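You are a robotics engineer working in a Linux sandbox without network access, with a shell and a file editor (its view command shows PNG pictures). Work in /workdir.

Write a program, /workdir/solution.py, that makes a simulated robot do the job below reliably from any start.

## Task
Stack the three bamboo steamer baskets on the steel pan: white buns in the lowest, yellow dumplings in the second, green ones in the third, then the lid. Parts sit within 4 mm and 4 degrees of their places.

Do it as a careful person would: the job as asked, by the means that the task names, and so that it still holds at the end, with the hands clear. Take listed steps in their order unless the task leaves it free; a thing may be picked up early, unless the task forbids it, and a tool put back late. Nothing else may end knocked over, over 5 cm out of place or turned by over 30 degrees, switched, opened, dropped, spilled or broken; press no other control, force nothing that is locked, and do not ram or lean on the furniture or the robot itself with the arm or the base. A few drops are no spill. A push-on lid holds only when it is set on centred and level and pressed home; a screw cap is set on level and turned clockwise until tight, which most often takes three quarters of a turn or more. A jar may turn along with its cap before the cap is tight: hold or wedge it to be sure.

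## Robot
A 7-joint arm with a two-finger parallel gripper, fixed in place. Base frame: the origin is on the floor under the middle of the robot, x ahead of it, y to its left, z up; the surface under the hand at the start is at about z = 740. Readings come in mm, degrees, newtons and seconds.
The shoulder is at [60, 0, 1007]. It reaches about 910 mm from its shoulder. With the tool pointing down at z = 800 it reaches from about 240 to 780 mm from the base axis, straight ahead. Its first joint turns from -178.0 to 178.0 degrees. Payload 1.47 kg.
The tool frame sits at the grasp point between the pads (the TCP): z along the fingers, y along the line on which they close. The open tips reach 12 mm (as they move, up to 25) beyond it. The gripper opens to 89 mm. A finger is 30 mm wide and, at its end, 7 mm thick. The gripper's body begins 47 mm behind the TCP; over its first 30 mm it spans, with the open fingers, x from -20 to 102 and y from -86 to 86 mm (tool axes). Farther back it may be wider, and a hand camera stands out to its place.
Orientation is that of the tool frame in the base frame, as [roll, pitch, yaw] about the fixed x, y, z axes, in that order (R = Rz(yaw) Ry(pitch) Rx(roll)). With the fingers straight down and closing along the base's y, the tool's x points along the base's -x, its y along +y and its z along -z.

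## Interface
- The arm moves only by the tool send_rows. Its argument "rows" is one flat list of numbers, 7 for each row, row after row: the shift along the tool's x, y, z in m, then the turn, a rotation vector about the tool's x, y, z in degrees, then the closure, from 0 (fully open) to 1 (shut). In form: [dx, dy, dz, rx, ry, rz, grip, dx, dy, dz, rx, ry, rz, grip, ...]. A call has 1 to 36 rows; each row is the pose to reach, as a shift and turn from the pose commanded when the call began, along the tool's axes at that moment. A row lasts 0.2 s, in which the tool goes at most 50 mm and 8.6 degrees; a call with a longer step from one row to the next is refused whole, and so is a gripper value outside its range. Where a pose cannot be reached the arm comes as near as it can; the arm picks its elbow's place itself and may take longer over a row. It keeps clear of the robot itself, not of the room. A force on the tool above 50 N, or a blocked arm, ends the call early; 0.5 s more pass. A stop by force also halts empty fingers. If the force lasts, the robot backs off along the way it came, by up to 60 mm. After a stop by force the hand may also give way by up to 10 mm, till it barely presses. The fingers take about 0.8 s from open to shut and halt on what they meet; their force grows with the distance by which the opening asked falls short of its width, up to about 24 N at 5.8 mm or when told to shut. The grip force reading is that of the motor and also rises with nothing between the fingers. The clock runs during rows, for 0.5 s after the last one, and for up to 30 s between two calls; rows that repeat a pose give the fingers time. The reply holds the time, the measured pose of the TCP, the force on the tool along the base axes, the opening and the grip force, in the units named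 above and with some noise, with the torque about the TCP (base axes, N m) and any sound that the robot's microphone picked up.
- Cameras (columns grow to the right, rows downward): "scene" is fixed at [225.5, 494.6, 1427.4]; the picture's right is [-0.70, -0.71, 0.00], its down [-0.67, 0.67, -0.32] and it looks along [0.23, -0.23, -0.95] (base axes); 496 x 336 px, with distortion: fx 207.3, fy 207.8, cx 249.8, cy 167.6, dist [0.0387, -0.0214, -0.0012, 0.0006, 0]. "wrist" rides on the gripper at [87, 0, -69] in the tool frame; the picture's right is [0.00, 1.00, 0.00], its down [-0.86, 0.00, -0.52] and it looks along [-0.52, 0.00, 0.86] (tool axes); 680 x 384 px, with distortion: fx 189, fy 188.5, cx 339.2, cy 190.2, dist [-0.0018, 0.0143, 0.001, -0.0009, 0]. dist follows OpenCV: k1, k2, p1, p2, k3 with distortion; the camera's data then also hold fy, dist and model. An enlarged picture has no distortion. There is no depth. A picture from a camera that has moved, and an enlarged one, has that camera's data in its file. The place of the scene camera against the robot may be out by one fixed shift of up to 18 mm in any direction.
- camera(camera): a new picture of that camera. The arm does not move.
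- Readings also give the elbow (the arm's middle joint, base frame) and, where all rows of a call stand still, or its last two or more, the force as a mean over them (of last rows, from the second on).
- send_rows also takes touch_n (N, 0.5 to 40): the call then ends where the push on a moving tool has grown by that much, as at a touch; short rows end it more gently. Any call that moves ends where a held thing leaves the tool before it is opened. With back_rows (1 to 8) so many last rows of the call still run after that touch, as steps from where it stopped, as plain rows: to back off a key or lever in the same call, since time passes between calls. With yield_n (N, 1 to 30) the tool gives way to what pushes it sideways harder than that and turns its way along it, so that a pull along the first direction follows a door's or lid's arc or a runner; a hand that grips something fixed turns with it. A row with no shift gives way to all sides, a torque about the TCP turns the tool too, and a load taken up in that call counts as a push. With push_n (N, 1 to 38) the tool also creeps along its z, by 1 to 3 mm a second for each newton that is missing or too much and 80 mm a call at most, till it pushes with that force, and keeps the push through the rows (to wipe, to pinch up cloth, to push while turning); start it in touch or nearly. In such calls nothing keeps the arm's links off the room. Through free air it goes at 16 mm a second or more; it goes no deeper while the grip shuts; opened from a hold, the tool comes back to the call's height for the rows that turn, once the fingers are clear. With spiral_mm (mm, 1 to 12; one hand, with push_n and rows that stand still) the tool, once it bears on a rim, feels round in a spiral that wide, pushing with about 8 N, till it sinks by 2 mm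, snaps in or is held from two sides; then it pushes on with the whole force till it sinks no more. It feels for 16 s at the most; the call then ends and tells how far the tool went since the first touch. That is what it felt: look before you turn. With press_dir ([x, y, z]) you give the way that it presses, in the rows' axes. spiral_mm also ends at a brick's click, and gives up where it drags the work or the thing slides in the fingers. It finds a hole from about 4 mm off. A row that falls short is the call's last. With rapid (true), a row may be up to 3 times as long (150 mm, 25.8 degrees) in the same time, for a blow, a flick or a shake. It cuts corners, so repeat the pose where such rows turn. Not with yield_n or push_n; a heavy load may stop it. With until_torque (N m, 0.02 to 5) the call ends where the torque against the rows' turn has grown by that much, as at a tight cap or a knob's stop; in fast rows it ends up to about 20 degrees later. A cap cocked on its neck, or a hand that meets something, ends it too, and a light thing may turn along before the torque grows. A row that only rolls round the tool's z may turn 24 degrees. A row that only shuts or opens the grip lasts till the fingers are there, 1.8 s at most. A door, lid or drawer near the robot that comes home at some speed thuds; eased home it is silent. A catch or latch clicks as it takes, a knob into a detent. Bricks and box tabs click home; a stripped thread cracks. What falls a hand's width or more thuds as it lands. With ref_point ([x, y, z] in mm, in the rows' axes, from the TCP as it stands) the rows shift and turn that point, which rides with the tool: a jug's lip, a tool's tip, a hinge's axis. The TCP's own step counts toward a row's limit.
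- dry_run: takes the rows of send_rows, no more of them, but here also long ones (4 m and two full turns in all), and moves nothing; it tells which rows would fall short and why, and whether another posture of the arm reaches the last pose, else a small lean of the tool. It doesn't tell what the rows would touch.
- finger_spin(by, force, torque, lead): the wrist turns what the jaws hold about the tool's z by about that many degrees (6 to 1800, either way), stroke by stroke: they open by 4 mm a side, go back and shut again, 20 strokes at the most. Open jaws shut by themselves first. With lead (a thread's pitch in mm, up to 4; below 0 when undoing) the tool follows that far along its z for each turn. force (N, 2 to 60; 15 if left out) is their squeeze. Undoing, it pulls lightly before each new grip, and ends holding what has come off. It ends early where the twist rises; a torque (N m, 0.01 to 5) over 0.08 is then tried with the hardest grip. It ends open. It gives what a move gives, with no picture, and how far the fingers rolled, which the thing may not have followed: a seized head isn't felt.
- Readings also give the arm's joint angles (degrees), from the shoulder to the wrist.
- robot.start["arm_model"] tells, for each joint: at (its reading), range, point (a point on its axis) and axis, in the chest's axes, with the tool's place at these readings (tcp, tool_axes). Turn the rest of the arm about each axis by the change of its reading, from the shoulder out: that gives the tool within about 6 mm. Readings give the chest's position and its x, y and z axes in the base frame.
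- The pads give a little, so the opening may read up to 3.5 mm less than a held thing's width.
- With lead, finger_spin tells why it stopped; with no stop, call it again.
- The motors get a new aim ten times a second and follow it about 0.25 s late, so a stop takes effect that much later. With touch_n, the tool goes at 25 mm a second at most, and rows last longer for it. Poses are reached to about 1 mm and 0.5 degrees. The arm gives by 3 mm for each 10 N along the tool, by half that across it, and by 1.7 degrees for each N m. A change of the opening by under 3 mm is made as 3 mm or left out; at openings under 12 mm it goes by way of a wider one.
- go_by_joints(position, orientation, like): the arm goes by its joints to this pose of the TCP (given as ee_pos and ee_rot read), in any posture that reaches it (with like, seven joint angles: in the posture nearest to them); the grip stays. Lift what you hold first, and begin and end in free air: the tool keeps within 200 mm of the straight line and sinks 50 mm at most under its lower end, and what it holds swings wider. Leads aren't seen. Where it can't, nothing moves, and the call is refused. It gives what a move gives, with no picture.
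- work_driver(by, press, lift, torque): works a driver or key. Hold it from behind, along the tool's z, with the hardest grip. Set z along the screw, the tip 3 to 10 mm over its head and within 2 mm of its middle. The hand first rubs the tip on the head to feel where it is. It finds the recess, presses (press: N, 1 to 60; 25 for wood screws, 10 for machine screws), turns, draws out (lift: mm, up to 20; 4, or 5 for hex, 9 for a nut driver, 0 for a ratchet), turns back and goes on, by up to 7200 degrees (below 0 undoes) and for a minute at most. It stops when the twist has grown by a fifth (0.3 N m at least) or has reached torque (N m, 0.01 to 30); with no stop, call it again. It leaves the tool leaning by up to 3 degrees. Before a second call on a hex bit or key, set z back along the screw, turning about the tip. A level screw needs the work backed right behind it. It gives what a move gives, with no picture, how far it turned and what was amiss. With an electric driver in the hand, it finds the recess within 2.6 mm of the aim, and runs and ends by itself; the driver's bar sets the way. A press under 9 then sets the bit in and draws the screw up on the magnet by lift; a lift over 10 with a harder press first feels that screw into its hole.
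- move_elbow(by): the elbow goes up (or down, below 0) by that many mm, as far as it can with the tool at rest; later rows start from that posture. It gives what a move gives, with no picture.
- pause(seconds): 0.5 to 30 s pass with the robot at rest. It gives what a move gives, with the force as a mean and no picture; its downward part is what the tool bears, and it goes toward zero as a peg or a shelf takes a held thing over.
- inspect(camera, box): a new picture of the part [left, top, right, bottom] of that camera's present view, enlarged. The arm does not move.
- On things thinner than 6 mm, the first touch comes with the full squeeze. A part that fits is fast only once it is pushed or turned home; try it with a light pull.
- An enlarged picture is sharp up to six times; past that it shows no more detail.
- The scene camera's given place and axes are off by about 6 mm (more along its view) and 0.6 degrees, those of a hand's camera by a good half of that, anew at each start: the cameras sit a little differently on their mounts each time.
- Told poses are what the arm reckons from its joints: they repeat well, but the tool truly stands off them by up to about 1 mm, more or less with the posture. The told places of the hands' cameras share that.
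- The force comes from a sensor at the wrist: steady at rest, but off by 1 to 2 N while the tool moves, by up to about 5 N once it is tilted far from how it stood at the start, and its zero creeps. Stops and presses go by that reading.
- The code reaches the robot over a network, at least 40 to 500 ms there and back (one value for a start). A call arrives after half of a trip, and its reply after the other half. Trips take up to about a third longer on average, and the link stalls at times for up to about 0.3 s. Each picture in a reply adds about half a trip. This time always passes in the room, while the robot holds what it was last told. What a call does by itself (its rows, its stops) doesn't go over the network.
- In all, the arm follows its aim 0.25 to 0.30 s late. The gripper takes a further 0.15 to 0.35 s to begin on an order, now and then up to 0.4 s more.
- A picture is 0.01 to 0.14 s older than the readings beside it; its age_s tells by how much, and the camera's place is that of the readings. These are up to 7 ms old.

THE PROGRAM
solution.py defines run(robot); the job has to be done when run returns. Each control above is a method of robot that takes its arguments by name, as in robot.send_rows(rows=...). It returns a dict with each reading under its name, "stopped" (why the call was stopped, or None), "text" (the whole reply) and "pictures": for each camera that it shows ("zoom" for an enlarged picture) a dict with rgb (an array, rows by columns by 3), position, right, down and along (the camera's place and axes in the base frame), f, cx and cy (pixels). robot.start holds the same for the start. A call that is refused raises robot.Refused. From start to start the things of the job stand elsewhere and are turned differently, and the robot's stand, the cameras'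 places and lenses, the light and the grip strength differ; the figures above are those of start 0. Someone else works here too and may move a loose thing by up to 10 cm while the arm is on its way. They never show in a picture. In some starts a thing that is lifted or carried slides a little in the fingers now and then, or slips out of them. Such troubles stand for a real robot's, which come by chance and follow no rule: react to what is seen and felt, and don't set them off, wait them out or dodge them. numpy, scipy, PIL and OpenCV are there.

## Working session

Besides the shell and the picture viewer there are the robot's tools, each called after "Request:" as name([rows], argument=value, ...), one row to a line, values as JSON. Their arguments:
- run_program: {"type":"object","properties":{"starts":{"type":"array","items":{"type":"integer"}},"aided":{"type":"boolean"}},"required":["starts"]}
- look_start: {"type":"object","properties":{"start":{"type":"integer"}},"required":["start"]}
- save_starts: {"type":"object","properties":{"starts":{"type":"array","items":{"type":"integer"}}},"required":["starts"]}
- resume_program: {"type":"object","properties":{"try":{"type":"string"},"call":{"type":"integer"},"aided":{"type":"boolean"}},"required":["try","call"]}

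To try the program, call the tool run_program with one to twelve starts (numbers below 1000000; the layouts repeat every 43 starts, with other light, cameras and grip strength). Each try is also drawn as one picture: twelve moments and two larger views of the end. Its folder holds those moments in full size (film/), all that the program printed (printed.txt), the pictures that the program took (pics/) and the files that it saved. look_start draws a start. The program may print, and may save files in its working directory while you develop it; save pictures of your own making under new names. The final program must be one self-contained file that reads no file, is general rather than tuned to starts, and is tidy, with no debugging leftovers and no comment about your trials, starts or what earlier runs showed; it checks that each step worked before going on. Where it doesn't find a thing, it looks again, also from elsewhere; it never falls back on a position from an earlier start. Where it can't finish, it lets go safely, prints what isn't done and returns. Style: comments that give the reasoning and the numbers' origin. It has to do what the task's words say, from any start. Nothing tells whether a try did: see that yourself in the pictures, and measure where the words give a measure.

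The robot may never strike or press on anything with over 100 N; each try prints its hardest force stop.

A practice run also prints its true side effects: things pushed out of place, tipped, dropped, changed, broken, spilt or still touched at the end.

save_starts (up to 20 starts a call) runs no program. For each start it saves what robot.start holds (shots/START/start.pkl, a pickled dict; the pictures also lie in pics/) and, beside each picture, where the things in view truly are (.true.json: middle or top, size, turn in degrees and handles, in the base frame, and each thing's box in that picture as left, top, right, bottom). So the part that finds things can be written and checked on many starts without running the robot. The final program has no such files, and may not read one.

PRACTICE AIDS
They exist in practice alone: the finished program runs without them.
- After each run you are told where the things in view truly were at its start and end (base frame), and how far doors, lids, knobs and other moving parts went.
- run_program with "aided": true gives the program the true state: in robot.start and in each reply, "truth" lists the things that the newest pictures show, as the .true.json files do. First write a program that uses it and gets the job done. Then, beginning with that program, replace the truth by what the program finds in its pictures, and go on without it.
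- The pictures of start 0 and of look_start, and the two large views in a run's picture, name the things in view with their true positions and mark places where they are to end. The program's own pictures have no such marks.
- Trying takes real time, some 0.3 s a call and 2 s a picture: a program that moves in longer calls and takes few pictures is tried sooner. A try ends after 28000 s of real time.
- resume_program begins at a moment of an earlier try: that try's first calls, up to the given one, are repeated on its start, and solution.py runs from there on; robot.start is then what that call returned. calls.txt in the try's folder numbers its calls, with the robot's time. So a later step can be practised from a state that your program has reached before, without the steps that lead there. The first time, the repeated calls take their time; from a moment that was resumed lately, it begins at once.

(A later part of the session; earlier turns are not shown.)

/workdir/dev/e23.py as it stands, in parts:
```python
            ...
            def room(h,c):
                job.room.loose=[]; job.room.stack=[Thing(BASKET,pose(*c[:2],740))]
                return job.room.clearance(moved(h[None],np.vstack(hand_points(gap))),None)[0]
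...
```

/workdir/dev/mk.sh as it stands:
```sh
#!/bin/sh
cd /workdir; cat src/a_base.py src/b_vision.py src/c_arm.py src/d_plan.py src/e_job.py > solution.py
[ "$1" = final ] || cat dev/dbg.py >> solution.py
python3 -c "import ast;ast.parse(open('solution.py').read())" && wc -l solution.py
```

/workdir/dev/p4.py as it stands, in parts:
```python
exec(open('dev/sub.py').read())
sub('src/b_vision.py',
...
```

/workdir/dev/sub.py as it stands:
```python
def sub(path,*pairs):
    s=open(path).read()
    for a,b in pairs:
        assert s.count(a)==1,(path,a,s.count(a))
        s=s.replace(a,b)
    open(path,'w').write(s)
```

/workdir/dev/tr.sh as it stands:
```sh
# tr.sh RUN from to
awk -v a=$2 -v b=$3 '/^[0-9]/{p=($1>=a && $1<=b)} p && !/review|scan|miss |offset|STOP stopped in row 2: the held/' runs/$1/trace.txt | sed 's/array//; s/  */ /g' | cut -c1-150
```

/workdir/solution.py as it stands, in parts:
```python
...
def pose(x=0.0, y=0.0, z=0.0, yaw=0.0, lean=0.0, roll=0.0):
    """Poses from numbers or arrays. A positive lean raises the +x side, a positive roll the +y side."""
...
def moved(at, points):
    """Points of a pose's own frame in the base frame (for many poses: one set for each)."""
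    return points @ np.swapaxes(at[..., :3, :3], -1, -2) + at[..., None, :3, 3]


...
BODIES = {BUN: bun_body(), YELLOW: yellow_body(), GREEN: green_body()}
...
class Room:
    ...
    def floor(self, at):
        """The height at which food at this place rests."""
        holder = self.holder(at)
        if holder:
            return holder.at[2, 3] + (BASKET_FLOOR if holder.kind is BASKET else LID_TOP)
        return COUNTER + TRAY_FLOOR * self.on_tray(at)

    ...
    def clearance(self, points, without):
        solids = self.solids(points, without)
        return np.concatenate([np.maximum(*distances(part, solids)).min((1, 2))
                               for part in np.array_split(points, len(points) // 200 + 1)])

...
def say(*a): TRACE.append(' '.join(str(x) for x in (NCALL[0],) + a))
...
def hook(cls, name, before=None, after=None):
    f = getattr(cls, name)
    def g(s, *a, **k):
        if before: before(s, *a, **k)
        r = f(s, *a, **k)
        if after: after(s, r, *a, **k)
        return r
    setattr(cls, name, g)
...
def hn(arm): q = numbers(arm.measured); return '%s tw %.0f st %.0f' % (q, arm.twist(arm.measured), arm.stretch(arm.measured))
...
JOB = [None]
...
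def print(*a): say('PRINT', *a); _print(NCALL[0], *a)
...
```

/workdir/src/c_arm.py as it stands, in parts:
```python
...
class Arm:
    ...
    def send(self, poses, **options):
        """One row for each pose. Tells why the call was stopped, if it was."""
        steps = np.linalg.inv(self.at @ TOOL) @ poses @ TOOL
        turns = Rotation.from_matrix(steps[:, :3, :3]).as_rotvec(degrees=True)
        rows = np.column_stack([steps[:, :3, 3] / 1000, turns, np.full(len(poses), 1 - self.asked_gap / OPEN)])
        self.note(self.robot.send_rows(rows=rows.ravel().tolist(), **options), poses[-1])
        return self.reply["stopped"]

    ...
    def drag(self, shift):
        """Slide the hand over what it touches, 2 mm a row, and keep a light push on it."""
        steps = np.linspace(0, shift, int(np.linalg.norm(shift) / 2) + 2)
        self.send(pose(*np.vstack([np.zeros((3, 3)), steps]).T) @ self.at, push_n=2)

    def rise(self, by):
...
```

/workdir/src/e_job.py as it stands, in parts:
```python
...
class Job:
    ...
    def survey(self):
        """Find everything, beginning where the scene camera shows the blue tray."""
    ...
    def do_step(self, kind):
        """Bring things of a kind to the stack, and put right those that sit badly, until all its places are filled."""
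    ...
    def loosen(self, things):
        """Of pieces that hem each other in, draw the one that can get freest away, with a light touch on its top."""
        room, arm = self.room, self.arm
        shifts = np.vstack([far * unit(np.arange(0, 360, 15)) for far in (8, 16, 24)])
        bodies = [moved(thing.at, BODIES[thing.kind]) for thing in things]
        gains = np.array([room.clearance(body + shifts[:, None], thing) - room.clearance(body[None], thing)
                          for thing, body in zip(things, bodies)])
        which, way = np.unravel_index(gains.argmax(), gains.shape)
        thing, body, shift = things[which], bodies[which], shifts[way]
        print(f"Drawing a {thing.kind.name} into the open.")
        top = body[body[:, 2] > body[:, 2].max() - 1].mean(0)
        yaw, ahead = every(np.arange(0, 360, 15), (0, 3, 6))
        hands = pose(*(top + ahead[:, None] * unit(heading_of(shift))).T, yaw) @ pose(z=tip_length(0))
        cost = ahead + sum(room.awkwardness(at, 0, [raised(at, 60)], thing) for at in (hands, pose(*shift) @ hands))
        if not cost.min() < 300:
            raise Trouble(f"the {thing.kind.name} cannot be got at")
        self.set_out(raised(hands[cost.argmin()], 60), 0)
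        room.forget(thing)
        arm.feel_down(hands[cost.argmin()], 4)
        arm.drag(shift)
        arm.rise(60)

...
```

```bash
cd /workdir && awk '/^[0-9]/{p=($1>=236 && $1<=445)} p && /dragged|NEW|miss bun|down short|grip cost/' runs/064_start19/trace.txt | sed 's/  */ /g' | cut -c1-140 | head -60; sh dev/tr.sh 064_start56 127 339 | grep "pinch\|took\|PRINT\|grip cost"
```

```text
 miss bun 2.8 rad -0.5 tan -1.8 dz 0.0 turn 0.0 pan 0.5 err [-0.4 -0.6 0.5] yaw 0.0 tilt 0.0/0 
 miss bun 6.3 rad 5.3 tan 3.0 dz 0.0 turn 0.0 pan 0.5 err [0.3 0.8 0.5] yaw 0.0 tilt 0.0/0 
 miss bun 28.2 rad -7.0 tan 27.0 dz 20.3 turn 0.0 pan 0.5 err [-1.3 -0.2 -0.8] yaw 0.0 tilt 86.6/87
249 down short 1.4 touch [0.4, -0.2, 0.4] [454.6 380.9 851.7 74.9 -0. 0. ] tw 31 st 481 xy 0.3
250 dragged [7.7 2.1 0. ] [0.0, -0.1, 1.2] None [461.7 383. 850.1 74.9 -0. 0. ] tw 31 st 487
 miss bun 2.7 rad -0.3 tan -1.7 dz 0.0 turn 0.0 pan 0.5 err [-1. 0.1 0.5] yaw 0.0 tilt 0.0/0 
 miss bun 6.7 rad 5.0 tan 3.9 dz 0.0 turn 0.0 pan 0.5 err [-0.2 0.6 0.5] yaw 0.0 tilt 0.0/0 
 miss bun 28.6 rad -8.0 tan 27.1 dz 20.2 turn 0.0 pan 0.5 err [-0.9 -0.3 -0.8] yaw 0.0 tilt 86.3/87
263 down short 1.5 touch [0.5, -0.5, 0.4] [456.2 381.5 851.8 74.7 -0.3 -0. ] tw 31 st 484 xy 0.4
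264 dragged [7.7 2.1 0. ] [0.0, -0.2, 1.6] None [464.2 383.6 850.3 74.7 -0.3 -0. ] tw 31 st 491
 miss bun 2.7 rad -0.5 tan -1.7 dz 0.0 turn 0.0 pan 0.5 err [-0.6 -0.2 0.5] yaw 0.0 tilt 0.0/0 
 miss bun 7.2 rad 4.7 tan 4.8 dz 0.0 turn 0.0 pan 0.5 err [0. 0.6 0.5] yaw 0.0 tilt 0.0/0 
 miss bun 28.4 rad -8.2 tan 26.8 dz 20.4 turn 0.0 pan 0.5 err [-1.2 -0.4 -0.8] yaw 0.0 tilt 86.9/87
277 down short 0.3 touch [0.2, -0.8, 0.6] [457.4 381.7 850.6 75.3 0.1 0. ] tw 31 st 483 xy 0.4
278 dragged [7.7 2.1 0. ] [-0.4, -0.3, 1.4] None [465.1 383.6 849.7 75.3 0.1 0. ] tw 32 st 490
 miss bun 2.6 rad -0.4 tan -1.6 dz 0.0 turn 0.0 pan 0.5 err [-0.7 -0.4 0.5] yaw 0.0 tilt 0.0/0 
 miss bun 11.8 rad 2.5 tan 10.7 dz 0.0 turn 0.0 pan 0.5 err [0.1 0.9 0.5] yaw 0.0 tilt 0.0/0 
 miss bun 28.1 rad -8.3 tan 26.5 dz 20.3 turn 0.0 pan 0.5 err [-0.9 -0.3 0.2] yaw 0.0 tilt 86.9/87
291 down short -1.4 touch [0.1, -0.5, 0.1] [417.6 401.4 863.6 75.1 -0.1 -0.3] tw 27 st 473 xy 0.5
292 dragged [5.7 5.7 0. ] [-0.2, -0.8, 2.7] None [423. 407.3 862.3 75.1 -0.1 -0.3] tw 27 st 480
 miss bun 2.7 rad -0.4 tan -1.7 dz 0.0 turn 0.0 pan 0.5 err [-0.6 0.1 0.5] yaw 0.0 tilt 0.0/0 
 miss bun 11.8 rad 2.5 tan 10.7 dz 0.0 turn 0.0 pan 0.5 err [0.3 1.3 0.5] yaw 0.0 tilt 0.0/0 
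 miss bun 28.4 rad -8.5 tan 26.8 dz 20.2 turn 0.0 pan 0.5 err [-0.7 -0.3 0.2] yaw 0.0 tilt 86.5/87
305 down short -1.3 touch [0.5, -0.2, -0.5] [419.4 401.1 863.5 29.9 -0. -0.2] tw -18 st 474 xy 0.5
306 dragged [0. 8. 0.] [0.1, -0.6, 1.7] None [418.6 408.8 862.1 29.9 -0. -0.2] tw -19 st 479
 miss bun 2.6 rad -0.4 tan -1.6 dz 0.0 turn 0.0 pan 0.5 err [-0.7 -0.2 0.5] yaw 0.0 tilt 0.0/0 
 miss bun 11.8 rad 2.5 tan 10.7 dz 0.0 turn 0.0 pan 0.5 err [-0.8 1. 0.5] yaw 0.0 tilt 0.0/0 
 miss bun 28.0 rad -8.7 tan 26.3 dz 20.2 turn 0.0 pan 0.5 err [-0.5 -0.3 0.2] yaw 0.0 tilt 86.1/87
319 down short 1.1 touch [0.3, -0.5, 0.1] [463.1 383.3 851.4 90.3 -0.1 0.1] tw 47 st 490 xy 0.3
320 dragged [7.7 2.1 0. ] [-0.5, -0.4, 1.0] None [471. 385.3 849.6 90.3 -0.1 0.1] tw 47 st 496
 miss bun 2.6 rad -0.4 tan -1.6 dz 0.0 turn 0.0 pan 0.5 err [-0.7 -0. 0.5] yaw 0.0 tilt 0.0/0 
 miss bun 15.9 rad 0.8 tan 14.9 dz 0.0 turn 0.0 pan 0.5 err [-0.3 0.5 0.5] yaw 0.0 tilt 0.0/0 
 miss bun 28.5 rad -8.6 tan 26.8 dz 20.4 turn 0.0 pan 0.5 err [-0.8 -0.4 0.2] yaw 0.0 tilt 87.2/87
331 grip cost 22.1 
333 down short -1.0 [0.5, -0.2, -0.2] [462.6 391.7 823.6 -44.9 5. 0. ] tw -89 st 490 xy 0.6
356 down short 0.1 [0.5, -0.4, -0.3] [ 198.1 495.2 774.4 -165. -0.2 -0.1] tw 121 st 438 xy 0.5
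357 NEW pork bun [192.0, 493.0, 759.0] yaw 94.0 tilt 0
 miss bun 2.6 rad -0.4 tan -1.6 dz 0.0 turn 0.0 pan 0.5 err [-1. -0.2 0.5] yaw 0.0 tilt 0.0/0 
 miss bun 28.1 rad -8.7 tan 26.4 dz 20.2 turn 0.0 pan 0.5 err [-0.7 -0.4 0.2] yaw 0.0 tilt 86.2/87
374 down short -1.3 touch [0.6, 0.0, -0.3] [418.7 401.5 863.7 60.1 -0.1 0.3] tw 12 st 475 xy 0.1
375 dragged [8. 0. 0.] [-0.5, -0.4, 2.6] None [426.9 401.2 862.2 60. -0.1 0.3] tw 12 st 479
 miss bun 2.7 rad -0.4 tan -1.7 dz 0.0 turn 0.0 pan 0.5 err [-0.6 0.1 0.5] yaw 0.0 tilt 0.0/0 
 miss bun 28.3 rad -8.8 tan 26.6 dz 20.4 turn 0.0 pan 0.5 err [-0.6 -0.4 0.2] yaw 0.0 tilt 87.0/87
388 down short -1.4 touch [0.0, -0.3, 0.1] [419.5 402. 863.5 60.2 0.2 0.2] tw 12 st 474 xy 0.6
389 dragged [8. 0. 0.] [0.7, -0.3, 1.6] None [427.4 402.4 862.3 60.2 0.2 0.2] tw 13 st 479
 miss bun 2.6 rad -0.5 tan -1.6 dz 0.0 turn 0.0 pan 0.5 err [-0.9 0.2 0.5] yaw 0.0 tilt 0.0/0 
 miss bun 28.5 rad -9.1 tan 26.7 dz 20.3 turn 0.0 pan 0.5 err [-0.6 -0.4 0.2] yaw 0.0 tilt 86.9/87
402 down short -1.5 touch [0.4, -0.2, 0.4] [418.4 402. 863.5 30.3 0.1 -0.1] tw -18 st 474 xy 0.7
403 NEW pork bun [421.0, 397.0, 818.0] yaw -24.0 tilt 85
403 dragged [8. 0. 0.] [0.1, -0.4, 1.3] None [426.3 402. 863. 30.2 0.1 -0.1] tw -17 st 479
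 miss bun 2.6 rad -0.5 tan -1.6 dz 0.0 turn 0.0 pan 0.5 err [-0.6 -0.1 0.5] yaw 0.0 tilt 0.0/0 
 miss bun 28.4 rad -8.8 tan 26.7 dz 20.2 turn 0.0 pan 0.5 err [-0.4 -0.5 0.2] yaw 0.0 tilt 86.4/87
416 down short -1.0 touch [0.1, -0.4, 0.0] [418.3 401.2 863.8 74.8 -0.3 0.1] tw 27 st 475 xy 0.3
417 dragged [8. 0. 0.] [0.0, -0.6, 2.6] None [426.8 400.7 862.4 74.8 -0.3 0.1] tw 27 st 480
 miss bun 2.6 rad -0.5 tan -1.6 dz 0.0 turn 0.0 pan 0.5 err [-0.5 -0.1 0.5] yaw 0.0 tilt 0.0/0 
 miss bun 28.1 rad -8.3 tan 26.5 dz 20.2 turn 0.0 pan 0.5 err [-0.6 -0.1 0.2] yaw 0.0 tilt 86.4/87
430 down short -1.4 touch [0.2, -0.2, 0.3] [418.4 401.6 863.4 74.9 -0.2 -0.1] tw 27 st 474 xy 0.4
431 dragged [8. 0. 0.] [0.1, -0.4, 2.1] None [427.3 401.1 862.5 74.8 -0.2 -0.1] tw 27 st 480
 miss bun 2.6 rad -0.4 tan -1.7 dz 0.0 turn 0.0 pan 0.5 err [-0.7 -0.2 0.5] yaw 0.0 tilt 0.0/0 
 miss bun 28.1 rad -8.6 tan 26.5 dz 20.2 turn 0.0 pan 0.5 err [-0.6 -0.4 0.2] yaw 0.0 tilt 86.3/87
127 PRINT white bun: dropped on purpose; trying again
130 grip cost 10.4 
147 pinch True asked 41.8 42.2 0.9
147 took bun [506.6 416.6 823.6 -45. -4.9 -0. ] tw -88 st 539 gap 42.2 F 0.9 width 44.0
154 PRINT white bun: it met something on the way down; trying again
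185 grip cost 2.5 
208 pinch True asked 41.4 41.4 0.2
208 took bun [513.5 410.5 832.6 137.1 19.8 0.3] tw 95 st 554 gap 41.4 F 0.2 width 43.9
208 PRINT Standing a white bun on a free spot first.
217 grip cost 12.6 
254 pinch True asked 40.6 40.7 0.3
254 took bun [498.2 432.4 825.3 -30. -4.6 -0.2] tw -75 st 550 gap 40.7 F 0.3 width 44.0
263 grip cost 10.5 
292 pinch True asked 41.1 41.0 0.6
292 took bun [524.1 388.6 823.9 90.1 -4.8 -0.1] tw 50 st 547 gap 41.0 F 0.6 width 44.0
303 grip cost 6.0 
328 pinch True asked 41.5 41.4 0.9
328 took bun [263.7 484.5 771.7 29.8 -5. 0.1] tw -37 st 467 gap 41.4 F 0.9 width 44.0
339 PRINT Done: the steamer is stacked and closed.
```

```bash
cd /workdir && python3 - <<'E'
exec(open('dev/sub.py').read())
sub('src/e_job.py',
("""        bodies = [moved(thing.at, BODIES[thing.kind]) for thing in things]
        gains = np.array([room.clearance(body + shifts[:, None], thing) - room.clearance(body[None], thing)
                          for thing, body in zip(things, bodies)])
        which, way = np.unravel_index(gains.argmax(), gains.shape)
        thing, body, shift = things[which], bodies[which], shifts[way]
        print(f"Drawing a {thing.kind.name} into the open.")
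""","""        gains = []
        for thing in things:
            plan = moved(thing.at, BODIES[thing.kind]) * (1, 1, 0) + (0, 0, room.floor(thing.at) + 12)
            gains.append(room.clearance(plan + shifts[:, None], thing) - room.clearance(plan[None], thing))
        which, way = np.unravel_index(np.argmax(gains), np.shape(gains))
        thing, shift = things[which], shifts[way]
        print(f"Drawing a {thing.kind.name} into the open.")
        body = moved(thing.at, BODIES[thing.kind])
"""))
sub('src/c_arm.py',
('''        """Slide the hand over what it touches, 2 mm a row, and keep a light push on it."""
        steps = np.linspace(0, shift, int(np.linalg.norm(shift) / 2) + 2)
        self.send(pose(*np.vstack([np.zeros((3, 3)), steps]).T) @ self.at, push_n=2)
''','''        """Slide the hand by up to 24 mm with a light push on what it touches; the push takes 2 s to build up."""
        steps = np.linspace(0, 1, 25)[:, None] * shift
        self.send(pose(*np.vstack([np.zeros((10, 3)), steps]).T) @ self.at, push_n=2.5)
'''))
E
sh dev/mk.sh && cat dev/e28.py >> solution.py && cat >> solution.py <<'E'
hook(Arm, 'drag', after=lambda s, r, sh: say('  dragged', sh, s.reply['force'], s.reply['stopped'], hn(s)))
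def build(s):
    s.survey()
    while len(s.steps) > 5: s.do_step(s.steps[0]); s.steps.pop(0)
Job.build = build
hook(Job, 'build', before=lambda s: JOB.__setitem__(0, s))
E
```

```text
1853 solution.py
```

Request:
run_program(starts=[19,62], aided=true)

```text
start 19: the program ran to its end; ended at 866 s after 408 calls; force stops 0; side effects: none; picture: runs/065_start19/film.png
truly, at the start (base frame, mm): steel steamer pan middle [454.0, 419.0, 767.0], turned -7.0 degrees; bamboo basket middle [442.0, 164.0, 768.0], turned -39.0 degrees; pork bun middle [227.0, 675.0, 759.0], turned -39.0 degrees; pork bun middle [336.0, 616.0, 759.0], turned -27.0 degrees; pork bun middle [261.0, 608.0, 759.0], turned -15.0 degrees; bamboo basket middle [582.0, 282.0, 768.0], turned -25.0 degrees; open dumpling middle [189.0, 605.0, 760.0], turned -39.0 degrees; open dumpling middle [298.0, 546.0, 760.0], turned -27.0 degrees; open dumpling middle [156.0, 549.0, 760.0], turned -15.0 degrees; open dumpling middle [225.0, 543.0, 760.0], turned -3.0 degrees; bamboo basket middle [606.0, 40.0, 768.0], turned 29.0 degrees; crescent dumpling middle [255.0, 482.0, 758.0], turned -39.0 degrees; crescent dumpling middle [139.0, 479.0, 758.0], turned -27.0 degrees; crescent dumpling middle [212.0, 435.0, 758.0], turned -15.0 degrees; woven steamer lid middle [308.0, 310.0, 766.0], turned 138.0 degrees; blue dim sum tray middle [231.0, 553.0, 746.0], turned -29.0 degrees
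truly, at the end (base frame, mm): steel steamer pan middle [454.0, 419.0, 767.0], turned -7.0 degrees; bamboo basket middle [442.0, 164.0, 768.0], turned -39.0 degrees; pork bun middle [486.0, 432.0, 812.0], turned -60.0 degrees; pork bun middle [430.0, 440.0, 812.0], turned 17.0 degrees; pork bun middle [452.0, 389.0, 812.0], turned 2.0 degrees; bamboo basket middle [455.0, 420.0, 814.0], turned -7.0 degrees; open dumpling middle [189.0, 605.0, 760.0], turned -39.0 degrees; open dumpling middle [298.0, 546.0, 760.0], turned -27.0 degrees; open dumpling middle [156.0, 549.0, 760.0], turned -15.0 degrees; open dumpling middle [225.0, 543.0, 760.0], turned -3.0 degrees; bamboo basket middle [606.0, 40.0, 768.0], turned 29.0 degrees; crescent dumpling middle [255.0, 482.0, 758.0], turned -39.0 degrees; crescent dumpling middle [139.0, 479.0, 758.0], turned -27.0 degrees; crescent dumpling middle [212.0, 435.0, 758.0], turned -15.0 degrees; woven steamer lid middle [308.0, 310.0, 766.0], turned 138.0 degrees; dim sum leaflet middle [618.0, 616.0, 873.0], turned -45.0 degrees
93 white bun: stopped in row 7: the held thing left the tool; the commanded pose is now the measured one; trying again
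202 white bun: dropped on purpose; trying again
217 Drawing a white bun into the open.
241 Drawing a white bun into the open.
261 white bun: the fingers met something on the way down; trying again
264 Drawing a white bun into the open.
304 Standing a white bun on a free spot first.
314 Drawing a white bun into the open.
320 Drawing a white bun into the open.
408 Done: the steamer is stacked and closed.
calls 408 pics 77 real 559 cpu 59

start 62: the program ran to its end; ended at 422 s after 232 calls; force stops 0; side effects: none; picture: runs/065_start62/film.png
truly, at the start (base frame, mm): steel steamer pan middle [454.0, 419.0, 767.0], turned -7.0 degrees; bamboo basket middle [442.0, 164.0, 768.0], turned -39.0 degrees; pork bun middle [227.0, 675.0, 759.0], turned -39.0 degrees; pork bun middle [336.0, 616.0, 759.0], turned -27.0 degrees; pork bun middle [261.0, 608.0, 759.0], turned -15.0 degrees; bamboo basket middle [582.0, 282.0, 768.0], turned -25.0 degrees; open dumpling middle [189.0, 605.0, 760.0], turned -39.0 degrees; open dumpling middle [298.0, 546.0, 760.0], turned -27.0 degrees; open dumpling middle [156.0, 549.0, 760.0], turned -15.0 degrees; open dumpling middle [225.0, 543.0, 760.0], turned -3.0 degrees; bamboo basket middle [606.0, 40.0, 768.0], turned 29.0 degrees; crescent dumpling middle [255.0, 482.0, 758.0], turned -39.0 degrees; crescent dumpling middle [139.0, 479.0, 758.0], turned -27.0 degrees; crescent dumpling middle [212.0, 435.0, 758.0], turned -15.0 degrees; woven steamer lid middle [308.0, 310.0, 766.0], turned 138.0 degrees
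truly, at the end (base frame, mm): steel steamer pan middle [454.0, 419.0, 767.0], turned -7.0 degrees; bamboo basket middle [442.0, 164.0, 768.0], turned -39.0 degrees; pork bun middle [450.0, 386.0, 812.0], turned 73.0 degrees; pork bun middle [428.0, 438.0, 812.0], turned 77.0 degrees; pork bun middle [483.0, 431.0, 812.0], turned 178.0 degrees; bamboo basket middle [453.0, 419.0, 814.0], turned -6.0 degrees; open dumpling middle [189.0, 605.0, 760.0], turned -39.0 degrees; open dumpling middle [298.0, 546.0, 760.0], turned -27.0 degrees; open dumpling middle [156.0, 549.0, 760.0], turned -15.0 degrees; open dumpling middle [225.0, 543.0, 760.0], turned -3.0 degrees; bamboo basket middle [606.0, 40.0, 768.0], turned 29.0 degrees; crescent dumpling middle [255.0, 482.0, 758.0], turned -39.0 degrees; crescent dumpling middle [139.0, 479.0, 758.0], turned -27.0 degrees; crescent dumpling middle [212.0, 435.0, 758.0], turned -15.0 degrees; woven steamer lid middle [308.0, 310.0, 766.0], turned 138.0 degrees; dim sum leaflet middle [618.0, 616.0, 873.0], turned -45.0 degrees
130 white bun: stopped in row 10: the held thing left the tool; the commanded pose is now the measured one; trying again
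151 white bun: stopped in row 7: the held thing left the tool; the commanded pose is now the measured one; trying again
232 Done: the steamer is stacked and closed.
calls 232 pics 56 real 247 cpu 17
```

```bash
cd /workdir && cp -r src dev/src_v29 && sh dev/mk.sh && wc -l solution.py src/* && ls | head -50 && cat dev/sum.sh && cat dev/t21.py | head -60
```

```text
1853 solution.py
  1853 solution.py
   254 src/a_base.py
   428 src/b_vision.py
   195 src/c_arm.py
   251 src/d_plan.py
   652 src/e_job.py
  3633 total
dev
pics
runs
shots
solution.py
src
start0
for d in $(ls -d runs/$1*); do echo "== $d: $(grep -E ' cal ' $d/trace.txt | tail -1 | cut -d' ' -f8-15)"; grep -E "STOP|BLOCKED|HOME|examine|TEXT" $d/trace.txt | cut -c1-200; done
import re,glob,sys,numpy as np
np.set_printoptions(precision=1,suppress=True,linewidth=200)
# first placements: the miss that the review reports, turned into the hand's frame
ALL={}
for d in sorted(sum([glob.glob(f'runs/{a}*') for a in sys.argv[1:]],[])):
    lines=open(d+'/trace.txt').read().split('\n'); out={}; prev=[]; state=None
    for i,l in enumerate(lines):
        f=l.replace('[',' ').replace(']',' ').split()
        if len(f)>2 and f[1]=='took': kind=f[2]; fresh=float(f[5])<800; state='took'; lean=float(f[7])
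        elif len(f)>2 and f[1]=='down' and state=='took':
            n=re.findall(r'\[([^\]]*)\]',l)[1].split(); hand=np.array(n,float); state='put'
        elif len(f)>2 and f[1]=='PRINT': state=None
        elif len(f)>2 and f[1]=='review':
            cur=[]
            for m in lines[i+1:i+6]:
                if not m.startswith('     miss'): break
                g=m.split(); cur.append((float(g[4]),float(g[6]),float(g[10])))
            if state=='put' and fresh and kind in('bun','open','cres') and cur:
                new=max(cur,key=lambda c:min([np.hypot(c[0]-p[0],c[1]-p[1]) for p in prev] or [0]))
                out.setdefault(kind,[]).append((hand,new,lean))
            prev=cur; state=None
    pan=[l for l in lines if 'fetch pan' in l][0].replace('[',' ').replace(']',' ').split(); P=np.array(pan[3:5],float); s=d[5:]
    for k,v in out.items():
        s+='  '+k
        for hand,new,lean in v:
            places={'bun':(-90,30,150),'cres':(-90,30,150),'open':(-67.5,22.5,112.5,202.5)}[k]; a=np.degrees(np.arctan2(*(hand[:2]-P)[::-1])); a=min([p-7 for p in places],key=lambda p:abs((p-a+180)%360-180))
            e=(new[0]+1j*new[1])*np.exp(1j*np.radians(a-hand[3])); s+=' %.1f,%.1f'%(e.real,e.imag); ALL.setdefault(k,[]).append((e.real,e.imag,new[0],new[1],new[2],abs(e)))
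    print(s)
for k,v in ALL.items(): v=np.array(v); print(k,len(v),'x y rad tan turn dist: mean',v.mean(0),'sd',v.std(0),'>3.2:',(v[:,5]>3.2).sum())
```

Request:
run_program(starts=[58,59,60,61,63,64,65,66], aided=true)

```text
start 58: the program ran to its end; ended at 706 s after 363 calls; force stops 0; side effects: none; picture: runs/066_start58/film.png
truly, at the start (base frame, mm): steel steamer pan middle [595.0, 419.0, 767.0], turned -7.0 degrees; bamboo basket middle [588.0, 164.0, 768.0], turned -45.0 degrees; pork bun middle [362.0, 663.0, 759.0], turned -46.0 degrees; pork bun middle [462.0, 590.0, 759.0], turned -34.0 degrees; pork bun middle [387.0, 592.0, 759.0], turned -22.0 degrees; bamboo basket middle [733.0, 288.0, 768.0], turned -20.0 degrees; open dumpling middle [315.0, 599.0, 760.0], turned -46.0 degrees; open dumpling middle [415.0, 526.0, 760.0], turned -34.0 degrees; open dumpling middle [275.0, 547.0, 760.0], turned -22.0 degrees; open dumpling middle [343.0, 532.0, 760.0], turned -10.0 degrees; bamboo basket middle [809.0, 158.0, 768.0], turned -3.0 degrees; crescent dumpling middle [364.0, 468.0, 758.0], turned -46.0 degrees; crescent dumpling middle [250.0, 480.0, 758.0], turned -34.0 degrees; crescent dumpling middle [316.0, 427.0, 758.0], turned -22.0 degrees; woven steamer lid middle [430.0, 318.0, 766.0], turned 132.0 degrees
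truly, at the end (base frame, mm): steel steamer pan middle [595.0, 419.0, 767.0], turned -7.0 degrees; bamboo basket middle [595.0, 419.0, 912.0], turned -8.0 degrees; bamboo basket middle [596.0, 418.0, 863.0], turned -6.0 degrees; bamboo basket middle [595.0, 419.0, 814.0], turned -7.0 degrees; woven steamer lid middle [596.0, 419.0, 959.0], turned 172.0 degrees; dim sum leaflet middle [812.0, 547.0, 873.0], turned -40.0 degrees; blue dim sum tray middle [350.0, 542.0, 746.0], turned -36.0 degrees
363 Done: the steamer is stacked and closed.
calls 363 pics 98 real 438 cpu 21

start 59: the program ran to its end; ended at 735 s after 399 calls; force stops 0; side effects: none; picture: runs/066_start59/film.png
truly, at the start (base frame, mm): steel steamer pan middle [525.0, 489.0, 767.0], turned -7.0 degrees; bamboo basket middle [523.0, 224.0, 768.0], turned -37.0 degrees; pork bun middle [293.0, 750.0, 759.0], turned -42.0 degrees; pork bun middle [399.0, 685.0, 759.0], turned -30.0 degrees; pork bun middle [323.0, 680.0, 759.0], turned -18.0 degrees; bamboo basket middle [678.0, 363.0, 768.0], turned -32.0 degrees; open dumpling middle [251.0, 681.0, 760.0], turned -42.0 degrees; open dumpling middle [357.0, 616.0, 760.0], turned -30.0 degrees; open dumpling middle [215.0, 627.0, 760.0], turned -18.0 degrees; open dumpling middle [285.0, 617.0, 760.0], turned -6.0 degrees; bamboo basket middle [755.0, 172.0, 768.0], turned 115.0 degrees; crescent dumpling middle [311.0, 555.0, 758.0], turned -42.0 degrees; crescent dumpling middle [195.0, 558.0, 758.0], turned -30.0 degrees; crescent dumpling middle [266.0, 510.0, 758.0], turned -18.0 degrees; woven steamer lid middle [382.0, 365.0, 766.0], turned 137.0 degrees; red gift box right front ear middle [-11.0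, 720.0, 741.0], turned to -0.0 degrees (shut 90.0, open 0.0)
truly, at the end (base frame, mm): steel steamer pan middle [525.0, 489.0, 767.0], turned -7.0 degrees; bamboo basket middle [525.0, 490.0, 912.0], turned -7.0 degrees; bamboo basket middle [524.0, 489.0, 814.0], turned -8.0 degrees; bamboo basket middle [526.0, 490.0, 863.0], turned 173.0 degrees; woven steamer lid middle [524.0, 490.0, 959.0], turned 172.0 degrees; dim sum leaflet middle [744.0, 614.0, 873.0], turned -43.0 degrees; blue dim sum tray middle [291.0, 628.0, 746.0], turned -32.0 degrees
truly, parts that move: red gift box right front ear turns from 90 (shut) to 0 (open) degrees: -0 at the start, -0 to -0 on the way, -0 at the end
166 basket: it is no longer where it was; trying again
373 lid: stopped in row 6: the held thing left the tool; the commanded pose is now the measured one; trying again
374 Putting it back: it is not in the fingers
399 Done: the steamer is stacked and closed.
calls 399 pics 115 real 469 cpu 25

start 60: the program ran to its end; ended at 956 s after 511 calls; force stops 0; side effects: none; picture: runs/066_start60/film.png
truly, at the start (base frame, mm): steel steamer pan middle [454.0, 348.0, 767.0], turned -7.0 degrees; bamboo basket middle [467.0, 74.0, 768.0], turned -32.0 degrees; pork bun middle [251.0, 596.0, 759.0], turned -41.0 degrees; pork bun middle [358.0, 532.0, 759.0], turned -29.0 degrees; pork bun middle [283.0, 527.0, 759.0], turned -17.0 degrees; bamboo basket middle [605.0, 232.0, 768.0], turned -26.0 degrees; open dumpling middle [210.0, 527.0, 760.0], turned -41.0 degrees; open dumpling middle [317.0, 464.0, 760.0], turned -29.0 degrees; open dumpling middle [176.0, 472.0, 760.0], turned -17.0 degrees; open dumpling middle [245.0,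 463.0, 760.0], turned -5.0 degrees; bamboo basket middle [713.0, 70.0, 768.0], turned -37.0 degrees; crescent dumpling middle [272.0, 402.0, 758.0], turned -41.0 degrees; crescent dumpling middle [157.0, 403.0, 758.0], turned -29.0 degrees; crescent dumpling middle [228.0, 356.0, 758.0], turned -17.0 degrees; woven steamer lid middle [331.0, 220.0, 766.0], turned 134.0 degrees; blue dim sum tray middle [251.0, 474.0, 746.0], turned -31.0 degrees
truly, at the end (base frame, mm): steel steamer pan middle [454.0, 348.0, 767.0], turned -7.0 degrees; bamboo basket middle [455.0, 348.0, 912.0], turned -6.0 degrees; bamboo basket middle [455.0, 347.0, 863.0], turned -7.0 degrees; bamboo basket middle [454.0, 348.0, 814.0], turned -6.0 degrees; woven steamer lid middle [454.0, 348.0, 959.0], turned 173.0 degrees; blue dim sum tray middle [251.0, 474.0, 746.0], turned -31.0 degrees; dim sum leaflet middle [652.0, 500.0, 873.0], turned -43.0 degrees
52 basket: the stack is no longer where it was; trying again
145 white bun: it is no longer where it was; trying again
175 white bun: it did not show in the fingers; trying again
197 Standing a white bun on a free spot first.
258 Standing a white bun on a free spot first.
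511 Done: the steamer is stacked and closed.
calls 511 pics 129 real 545 cpu 41

start 61: the program ran to its end; ended at 840 s after 363 calls; force stops 0; side effects: none; picture: runs/066_start61/film.png
truly, at the start (base frame, mm): steel steamer pan middle [595.0, 419.0, 767.0], turned -7.0 degrees; bamboo basket middle [584.0, 164.0, 768.0], turned -45.0 degrees; pork bun middle [417.0, 639.0, 759.0], turned -67.0 degrees; pork bun middle [485.0, 535.0, 759.0], turned -55.0 degrees; pork bun middle [415.0, 563.0, 759.0], turned -43.0 degrees; bamboo basket middle [733.0, 288.0, 768.0], turned -20.0 degrees; open dumpling middle [350.0, 595.0, 760.0], turned -67.0 degrees; open dumpling middle [418.0, 491.0, 760.0], turned -55.0 degrees; open dumpling middle [294.0, 561.0, 760.0], turned -43.0 degrees; open dumpling middle [353.0, 523.0, 760.0], turned -31.0 degrees; bamboo basket middle [847.0, 128.0, 768.0], turned 29.0 degrees; crescent dumpling middle [350.0, 455.0, 758.0], turned -67.0 degrees; crescent dumpling middle [247.0, 507.0, 758.0], turned -55.0 degrees; crescent dumpling middle [290.0, 434.0, 758.0], turned -43.0 degrees; woven steamer lid middle [460.0, 290.0, 766.0], turned 134.0 degrees; red gift box right front ear middle [59.0, 650.0, 741.0], turned to -0.0 degrees (shut 90.0, open 0.0)
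truly, at the end (base frame, mm): steel steamer pan middle [595.0, 419.0, 767.0], turned -7.0 degrees; bamboo basket middle [594.0, 420.0, 912.0], turned -7.0 degrees; bamboo basket middle [595.0, 419.0, 863.0], turned -7.0 degrees; bamboo basket middle [595.0, 420.0, 814.0], turned -8.0 degrees; woven steamer lid middle [595.0, 419.0, 959.0], turned 173.0 degrees; dim sum leaflet middle [783.0, 561.0, 873.0], turned -47.0 degrees; blue dim sum tray middle [363.0, 529.0, 746.0], turned -57.0 degrees
truly, parts that move: red gift box right front ear turns from 90 (shut) to 0 (open) degrees: -0 at the start, -0 to -0 on the way, -0 at the end
363 Done: the steamer is stacked and closed.
calls 363 pics 100 real 481 cpu 22

start 63: the program ran to its end; ended at 802 s after 370 calls; force stops 0; side effects: none; picture: runs/066_start63/film.png
truly, at the start (base frame, mm): steel steamer pan middle [454.0, 489.0, 767.0], turned -7.0 degrees; bamboo basket middle [459.0, 235.0, 768.0], turned -43.0 degrees; pork bun middle [278.0, 734.0, 759.0], turned -70.0 degrees; pork bun middle [341.0, 627.0, 759.0], turned -58.0 degrees; pork bun middle [272.0, 659.0, 759.0], turned -46.0 degrees; bamboo basket middle [589.0, 363.0, 768.0], turned -33.0 degrees; open dumpling middle [209.0, 694.0, 760.0], turned -70.0 degrees; open dumpling middle [271.0, 587.0, 760.0], turned -58.0 degrees; open dumpling middle [152.0, 663.0, 760.0], turned -46.0 degrees; open dumpling middle [208.0, 622.0, 760.0], turned -34.0 degrees; bamboo basket middle [617.0, 147.0, 768.0], turned -43.0 degrees; crescent dumpling middle [202.0, 555.0, 758.0], turned -70.0 degrees; crescent dumpling middle [102.0, 612.0, 758.0], turned -58.0 degrees; crescent dumpling middle [141.0, 536.0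, 758.0], turned -46.0 degrees; woven steamer lid middle [330.0, 356.0, 766.0], turned 141.0 degrees; red gift box right front ear middle [-82.0, 720.0, 741.0], turned to -0.0 degrees (shut 90.0, open 0.0)
truly, at the end (base frame, mm): steel steamer pan middle [454.0, 489.0, 767.0], turned -7.0 degrees; bamboo basket middle [454.0, 491.0, 912.0], turned -8.0 degrees; bamboo basket middle [454.0, 490.0, 814.0], turned -7.0 degrees; bamboo basket middle [454.0, 491.0, 863.0], turned -8.0 degrees; woven steamer lid middle [454.0, 491.0, 959.0], turned 172.0 degrees; dim sum leaflet middle [643.0, 644.0, 873.0], turned -49.0 degrees; blue dim sum tray middle [219.0, 628.0, 746.0], turned -60.0 degrees
truly, parts that move: red gift box right front ear turns from 90 (shut) to 0 (open) degrees: -0 at the start, -0 to -0 on the way, -0 at the end
370 Done: the steamer is stacked and closed.
calls 370 pics 104 real 476 cpu 25

start 64: the program ran to its end; ended at 773 s after 377 calls; force stops 0; side effects: none; picture: runs/066_start64/film.png
truly, at the start (base frame, mm): steel steamer pan middle [419.0, 525.0, 767.0], turned -7.0 degrees; bamboo basket middle [423.0, 243.0, 768.0], turned -42.0 degrees; pork bun middle [183.0, 777.0, 759.0], turned -39.0 degrees; pork bun middle [291.0, 716.0, 759.0], turned -27.0 degrees; pork bun middle [216.0, 709.0, 759.0], turned -15.0 degrees; bamboo basket middle [558.0, 387.0, 768.0], turned -27.0 degrees; open dumpling middle [144.0, 707.0, 760.0], turned -39.0 degrees; open dumpling middle [252.0, 646.0, 760.0], turned -27.0 degrees; open dumpling middle [111.0, 651.0, 760.0], turned -15.0 degrees; open dumpling middle [180.0, 644.0, 760.0], turned -3.0 degrees; bamboo basket middle [582.0, 144.0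, 768.0], turned -140.0 degrees; crescent dumpling middle [209.0, 583.0, 758.0], turned -39.0 degrees; crescent dumpling middle [94.0, 581.0, 758.0], turned -27.0 degrees; crescent dumpling middle [166.0, 536.0, 758.0], turned -15.0 degrees; woven steamer lid middle [311.0, 357.0, 766.0], turned 133.0 degrees; dim sum leaflet middle [613.0, 669.0, 873.0], turned -45.0 degrees
truly, at the end (base frame, mm): steel steamer pan middle [419.0, 525.0, 767.0], turned -7.0 degrees; bamboo basket middle [418.0, 525.0, 912.0], turned -7.0 degrees; bamboo basket middle [418.0, 525.0, 814.0], turned -6.0 degrees; bamboo basket middle [418.0, 525.0, 863.0], turned 172.0 degrees; woven steamer lid middle [418.0, 525.0, 959.0], turned 172.0 degrees; dim sum leaflet middle [613.0, 669.0, 873.0], turned -45.0 degrees; blue dim sum tray middle [186.0, 655.0, 746.0], turned -29.0 degrees
267 basket: it is no longer where it was; trying again
292 green dumpling: it is no longer where it was; trying again
377 Done: the steamer is stacked and closed.
calls 377 pics 108 real 463 cpu 26

start 65: the program ran to its end; ended at 727 s after 356 calls; force stops 0; side effects: none; picture: runs/066_start65/film.png
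truly, at the start (base frame, mm): steel steamer pan middle [383.0, 489.0, 767.0], turned -7.0 degrees; bamboo basket middle [372.0, 239.0, 768.0], turned -46.0 degrees; pork bun middle [148.0, 737.0, 759.0], turned -45.0 degrees; pork bun middle [250.0, 666.0, 759.0], turned -33.0 degrees; pork bun middle [174.0, 666.0, 759.0], turned -21.0 degrees; bamboo basket middle [521.0, 358.0, 768.0], turned -20.0 degrees; open dumpling middle [102.0, 672.0, 760.0], turned -45.0 degrees; open dumpling middle [204.0, 600.0, 760.0], turned -33.0 degrees; open dumpling middle [63.0, 620.0, 760.0], turned -21.0 degrees; open dumpling middle [132.0, 606.0, 760.0], turned -9.0 degrees; bamboo basket middle [509.0, 129.0, 768.0], turned 6.0 degrees; crescent dumpling middle [154.0, 542.0, 758.0], turned -45.0 degrees; crescent dumpling middle [39.0, 552.0, 758.0], turned -33.0 degrees; crescent dumpling middle [106.0, 500.0, 758.0], turned -21.0 degrees; woven steamer lid middle [243.0, 376.0, 766.0], turned 133.0 degrees; blue dim sum tray middle [139.0, 616.0, 746.0], turned -35.0 degrees
truly, at the end (base frame, mm): steel steamer pan middle [383.0, 489.0, 767.0], turned -7.0 degrees; bamboo basket middle [384.0, 491.0, 912.0], turned -8.0 degrees; bamboo basket middle [383.0, 491.0, 814.0], turned -7.0 degrees; bamboo basket middle [384.0, 491.0, 863.0], turned -8.0 degrees; woven steamer lid middle [385.0, 490.0, 959.0], turned 173.0 degrees; dim sum leaflet middle [553.0, 666.0, 873.0], turned -44.0 degrees; blue dim sum tray middle [139.0, 616.0, 746.0], turned -35.0 degrees
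356 Done: the steamer is stacked and closed.
calls 356 pics 98 real 447 cpu 25

start 66: the program ran to its end; ended at 845 s after 369 calls; force stops 0; side effects: none; picture: runs/066_start66/film.png
truly, at the start (base frame, mm): steel steamer pan middle [454.0, 348.0, 767.0], turned -7.0 degrees; bamboo basket middle [457.0, 84.0, 768.0], turned -47.0 degrees; pork bun middle [234.0, 548.0, 759.0], turned -47.0 degrees; pork bun middle [334.0, 474.0, 759.0], turned -35.0 degrees; pork bun middle [258.0, 476.0, 759.0], turned -23.0 degrees; bamboo basket middle [592.0, 217.0, 768.0], turned -20.0 degrees; open dumpling middle [186.0, 484.0, 760.0], turned -47.0 degrees; open dumpling middle [286.0, 410.0, 760.0], turned -35.0 degrees; open dumpling middle [146.0, 433.0, 760.0], turned -23.0 degrees; open dumpling middle [214.0, 417.0, 760.0], turned -11.0 degrees; bamboo basket middle [631.0, -28.0, 768.0], turned 17.0 degrees; crescent dumpling middle [235.0, 353.0, 758.0], turned -47.0 degrees; crescent dumpling middle [120.0, 366.0, 758.0], turned -35.0 degrees; crescent dumpling middle [186.0, 312.0, 758.0], turned -23.0 degrees; woven steamer lid middle [337.0, 206.0, 766.0], turned 133.0 degrees; blue dim sum tray middle [221.0, 427.0, 746.0], turned -37.0 degrees
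truly, at the end (base frame, mm): steel steamer pan middle [454.0, 348.0, 767.0], turned -7.0 degrees; bamboo basket middle [455.0, 348.0, 912.0], turned -7.0 degrees; bamboo basket middle [454.0, 347.0, 814.0], turned -7.0 degrees; bamboo basket middle [454.0, 348.0, 863.0], turned 172.0 degrees; woven steamer lid middle [455.0, 349.0, 959.0], turned 172.0 degrees; dim sum leaflet middle [618.0, 527.0, 873.0], turned -47.0 degrees; blue dim sum tray middle [221.0, 427.0, 746.0], turned -37.0 degrees
369 Done: the steamer is stacked and closed.
calls 369 pics 102 real 493 cpu 26
```

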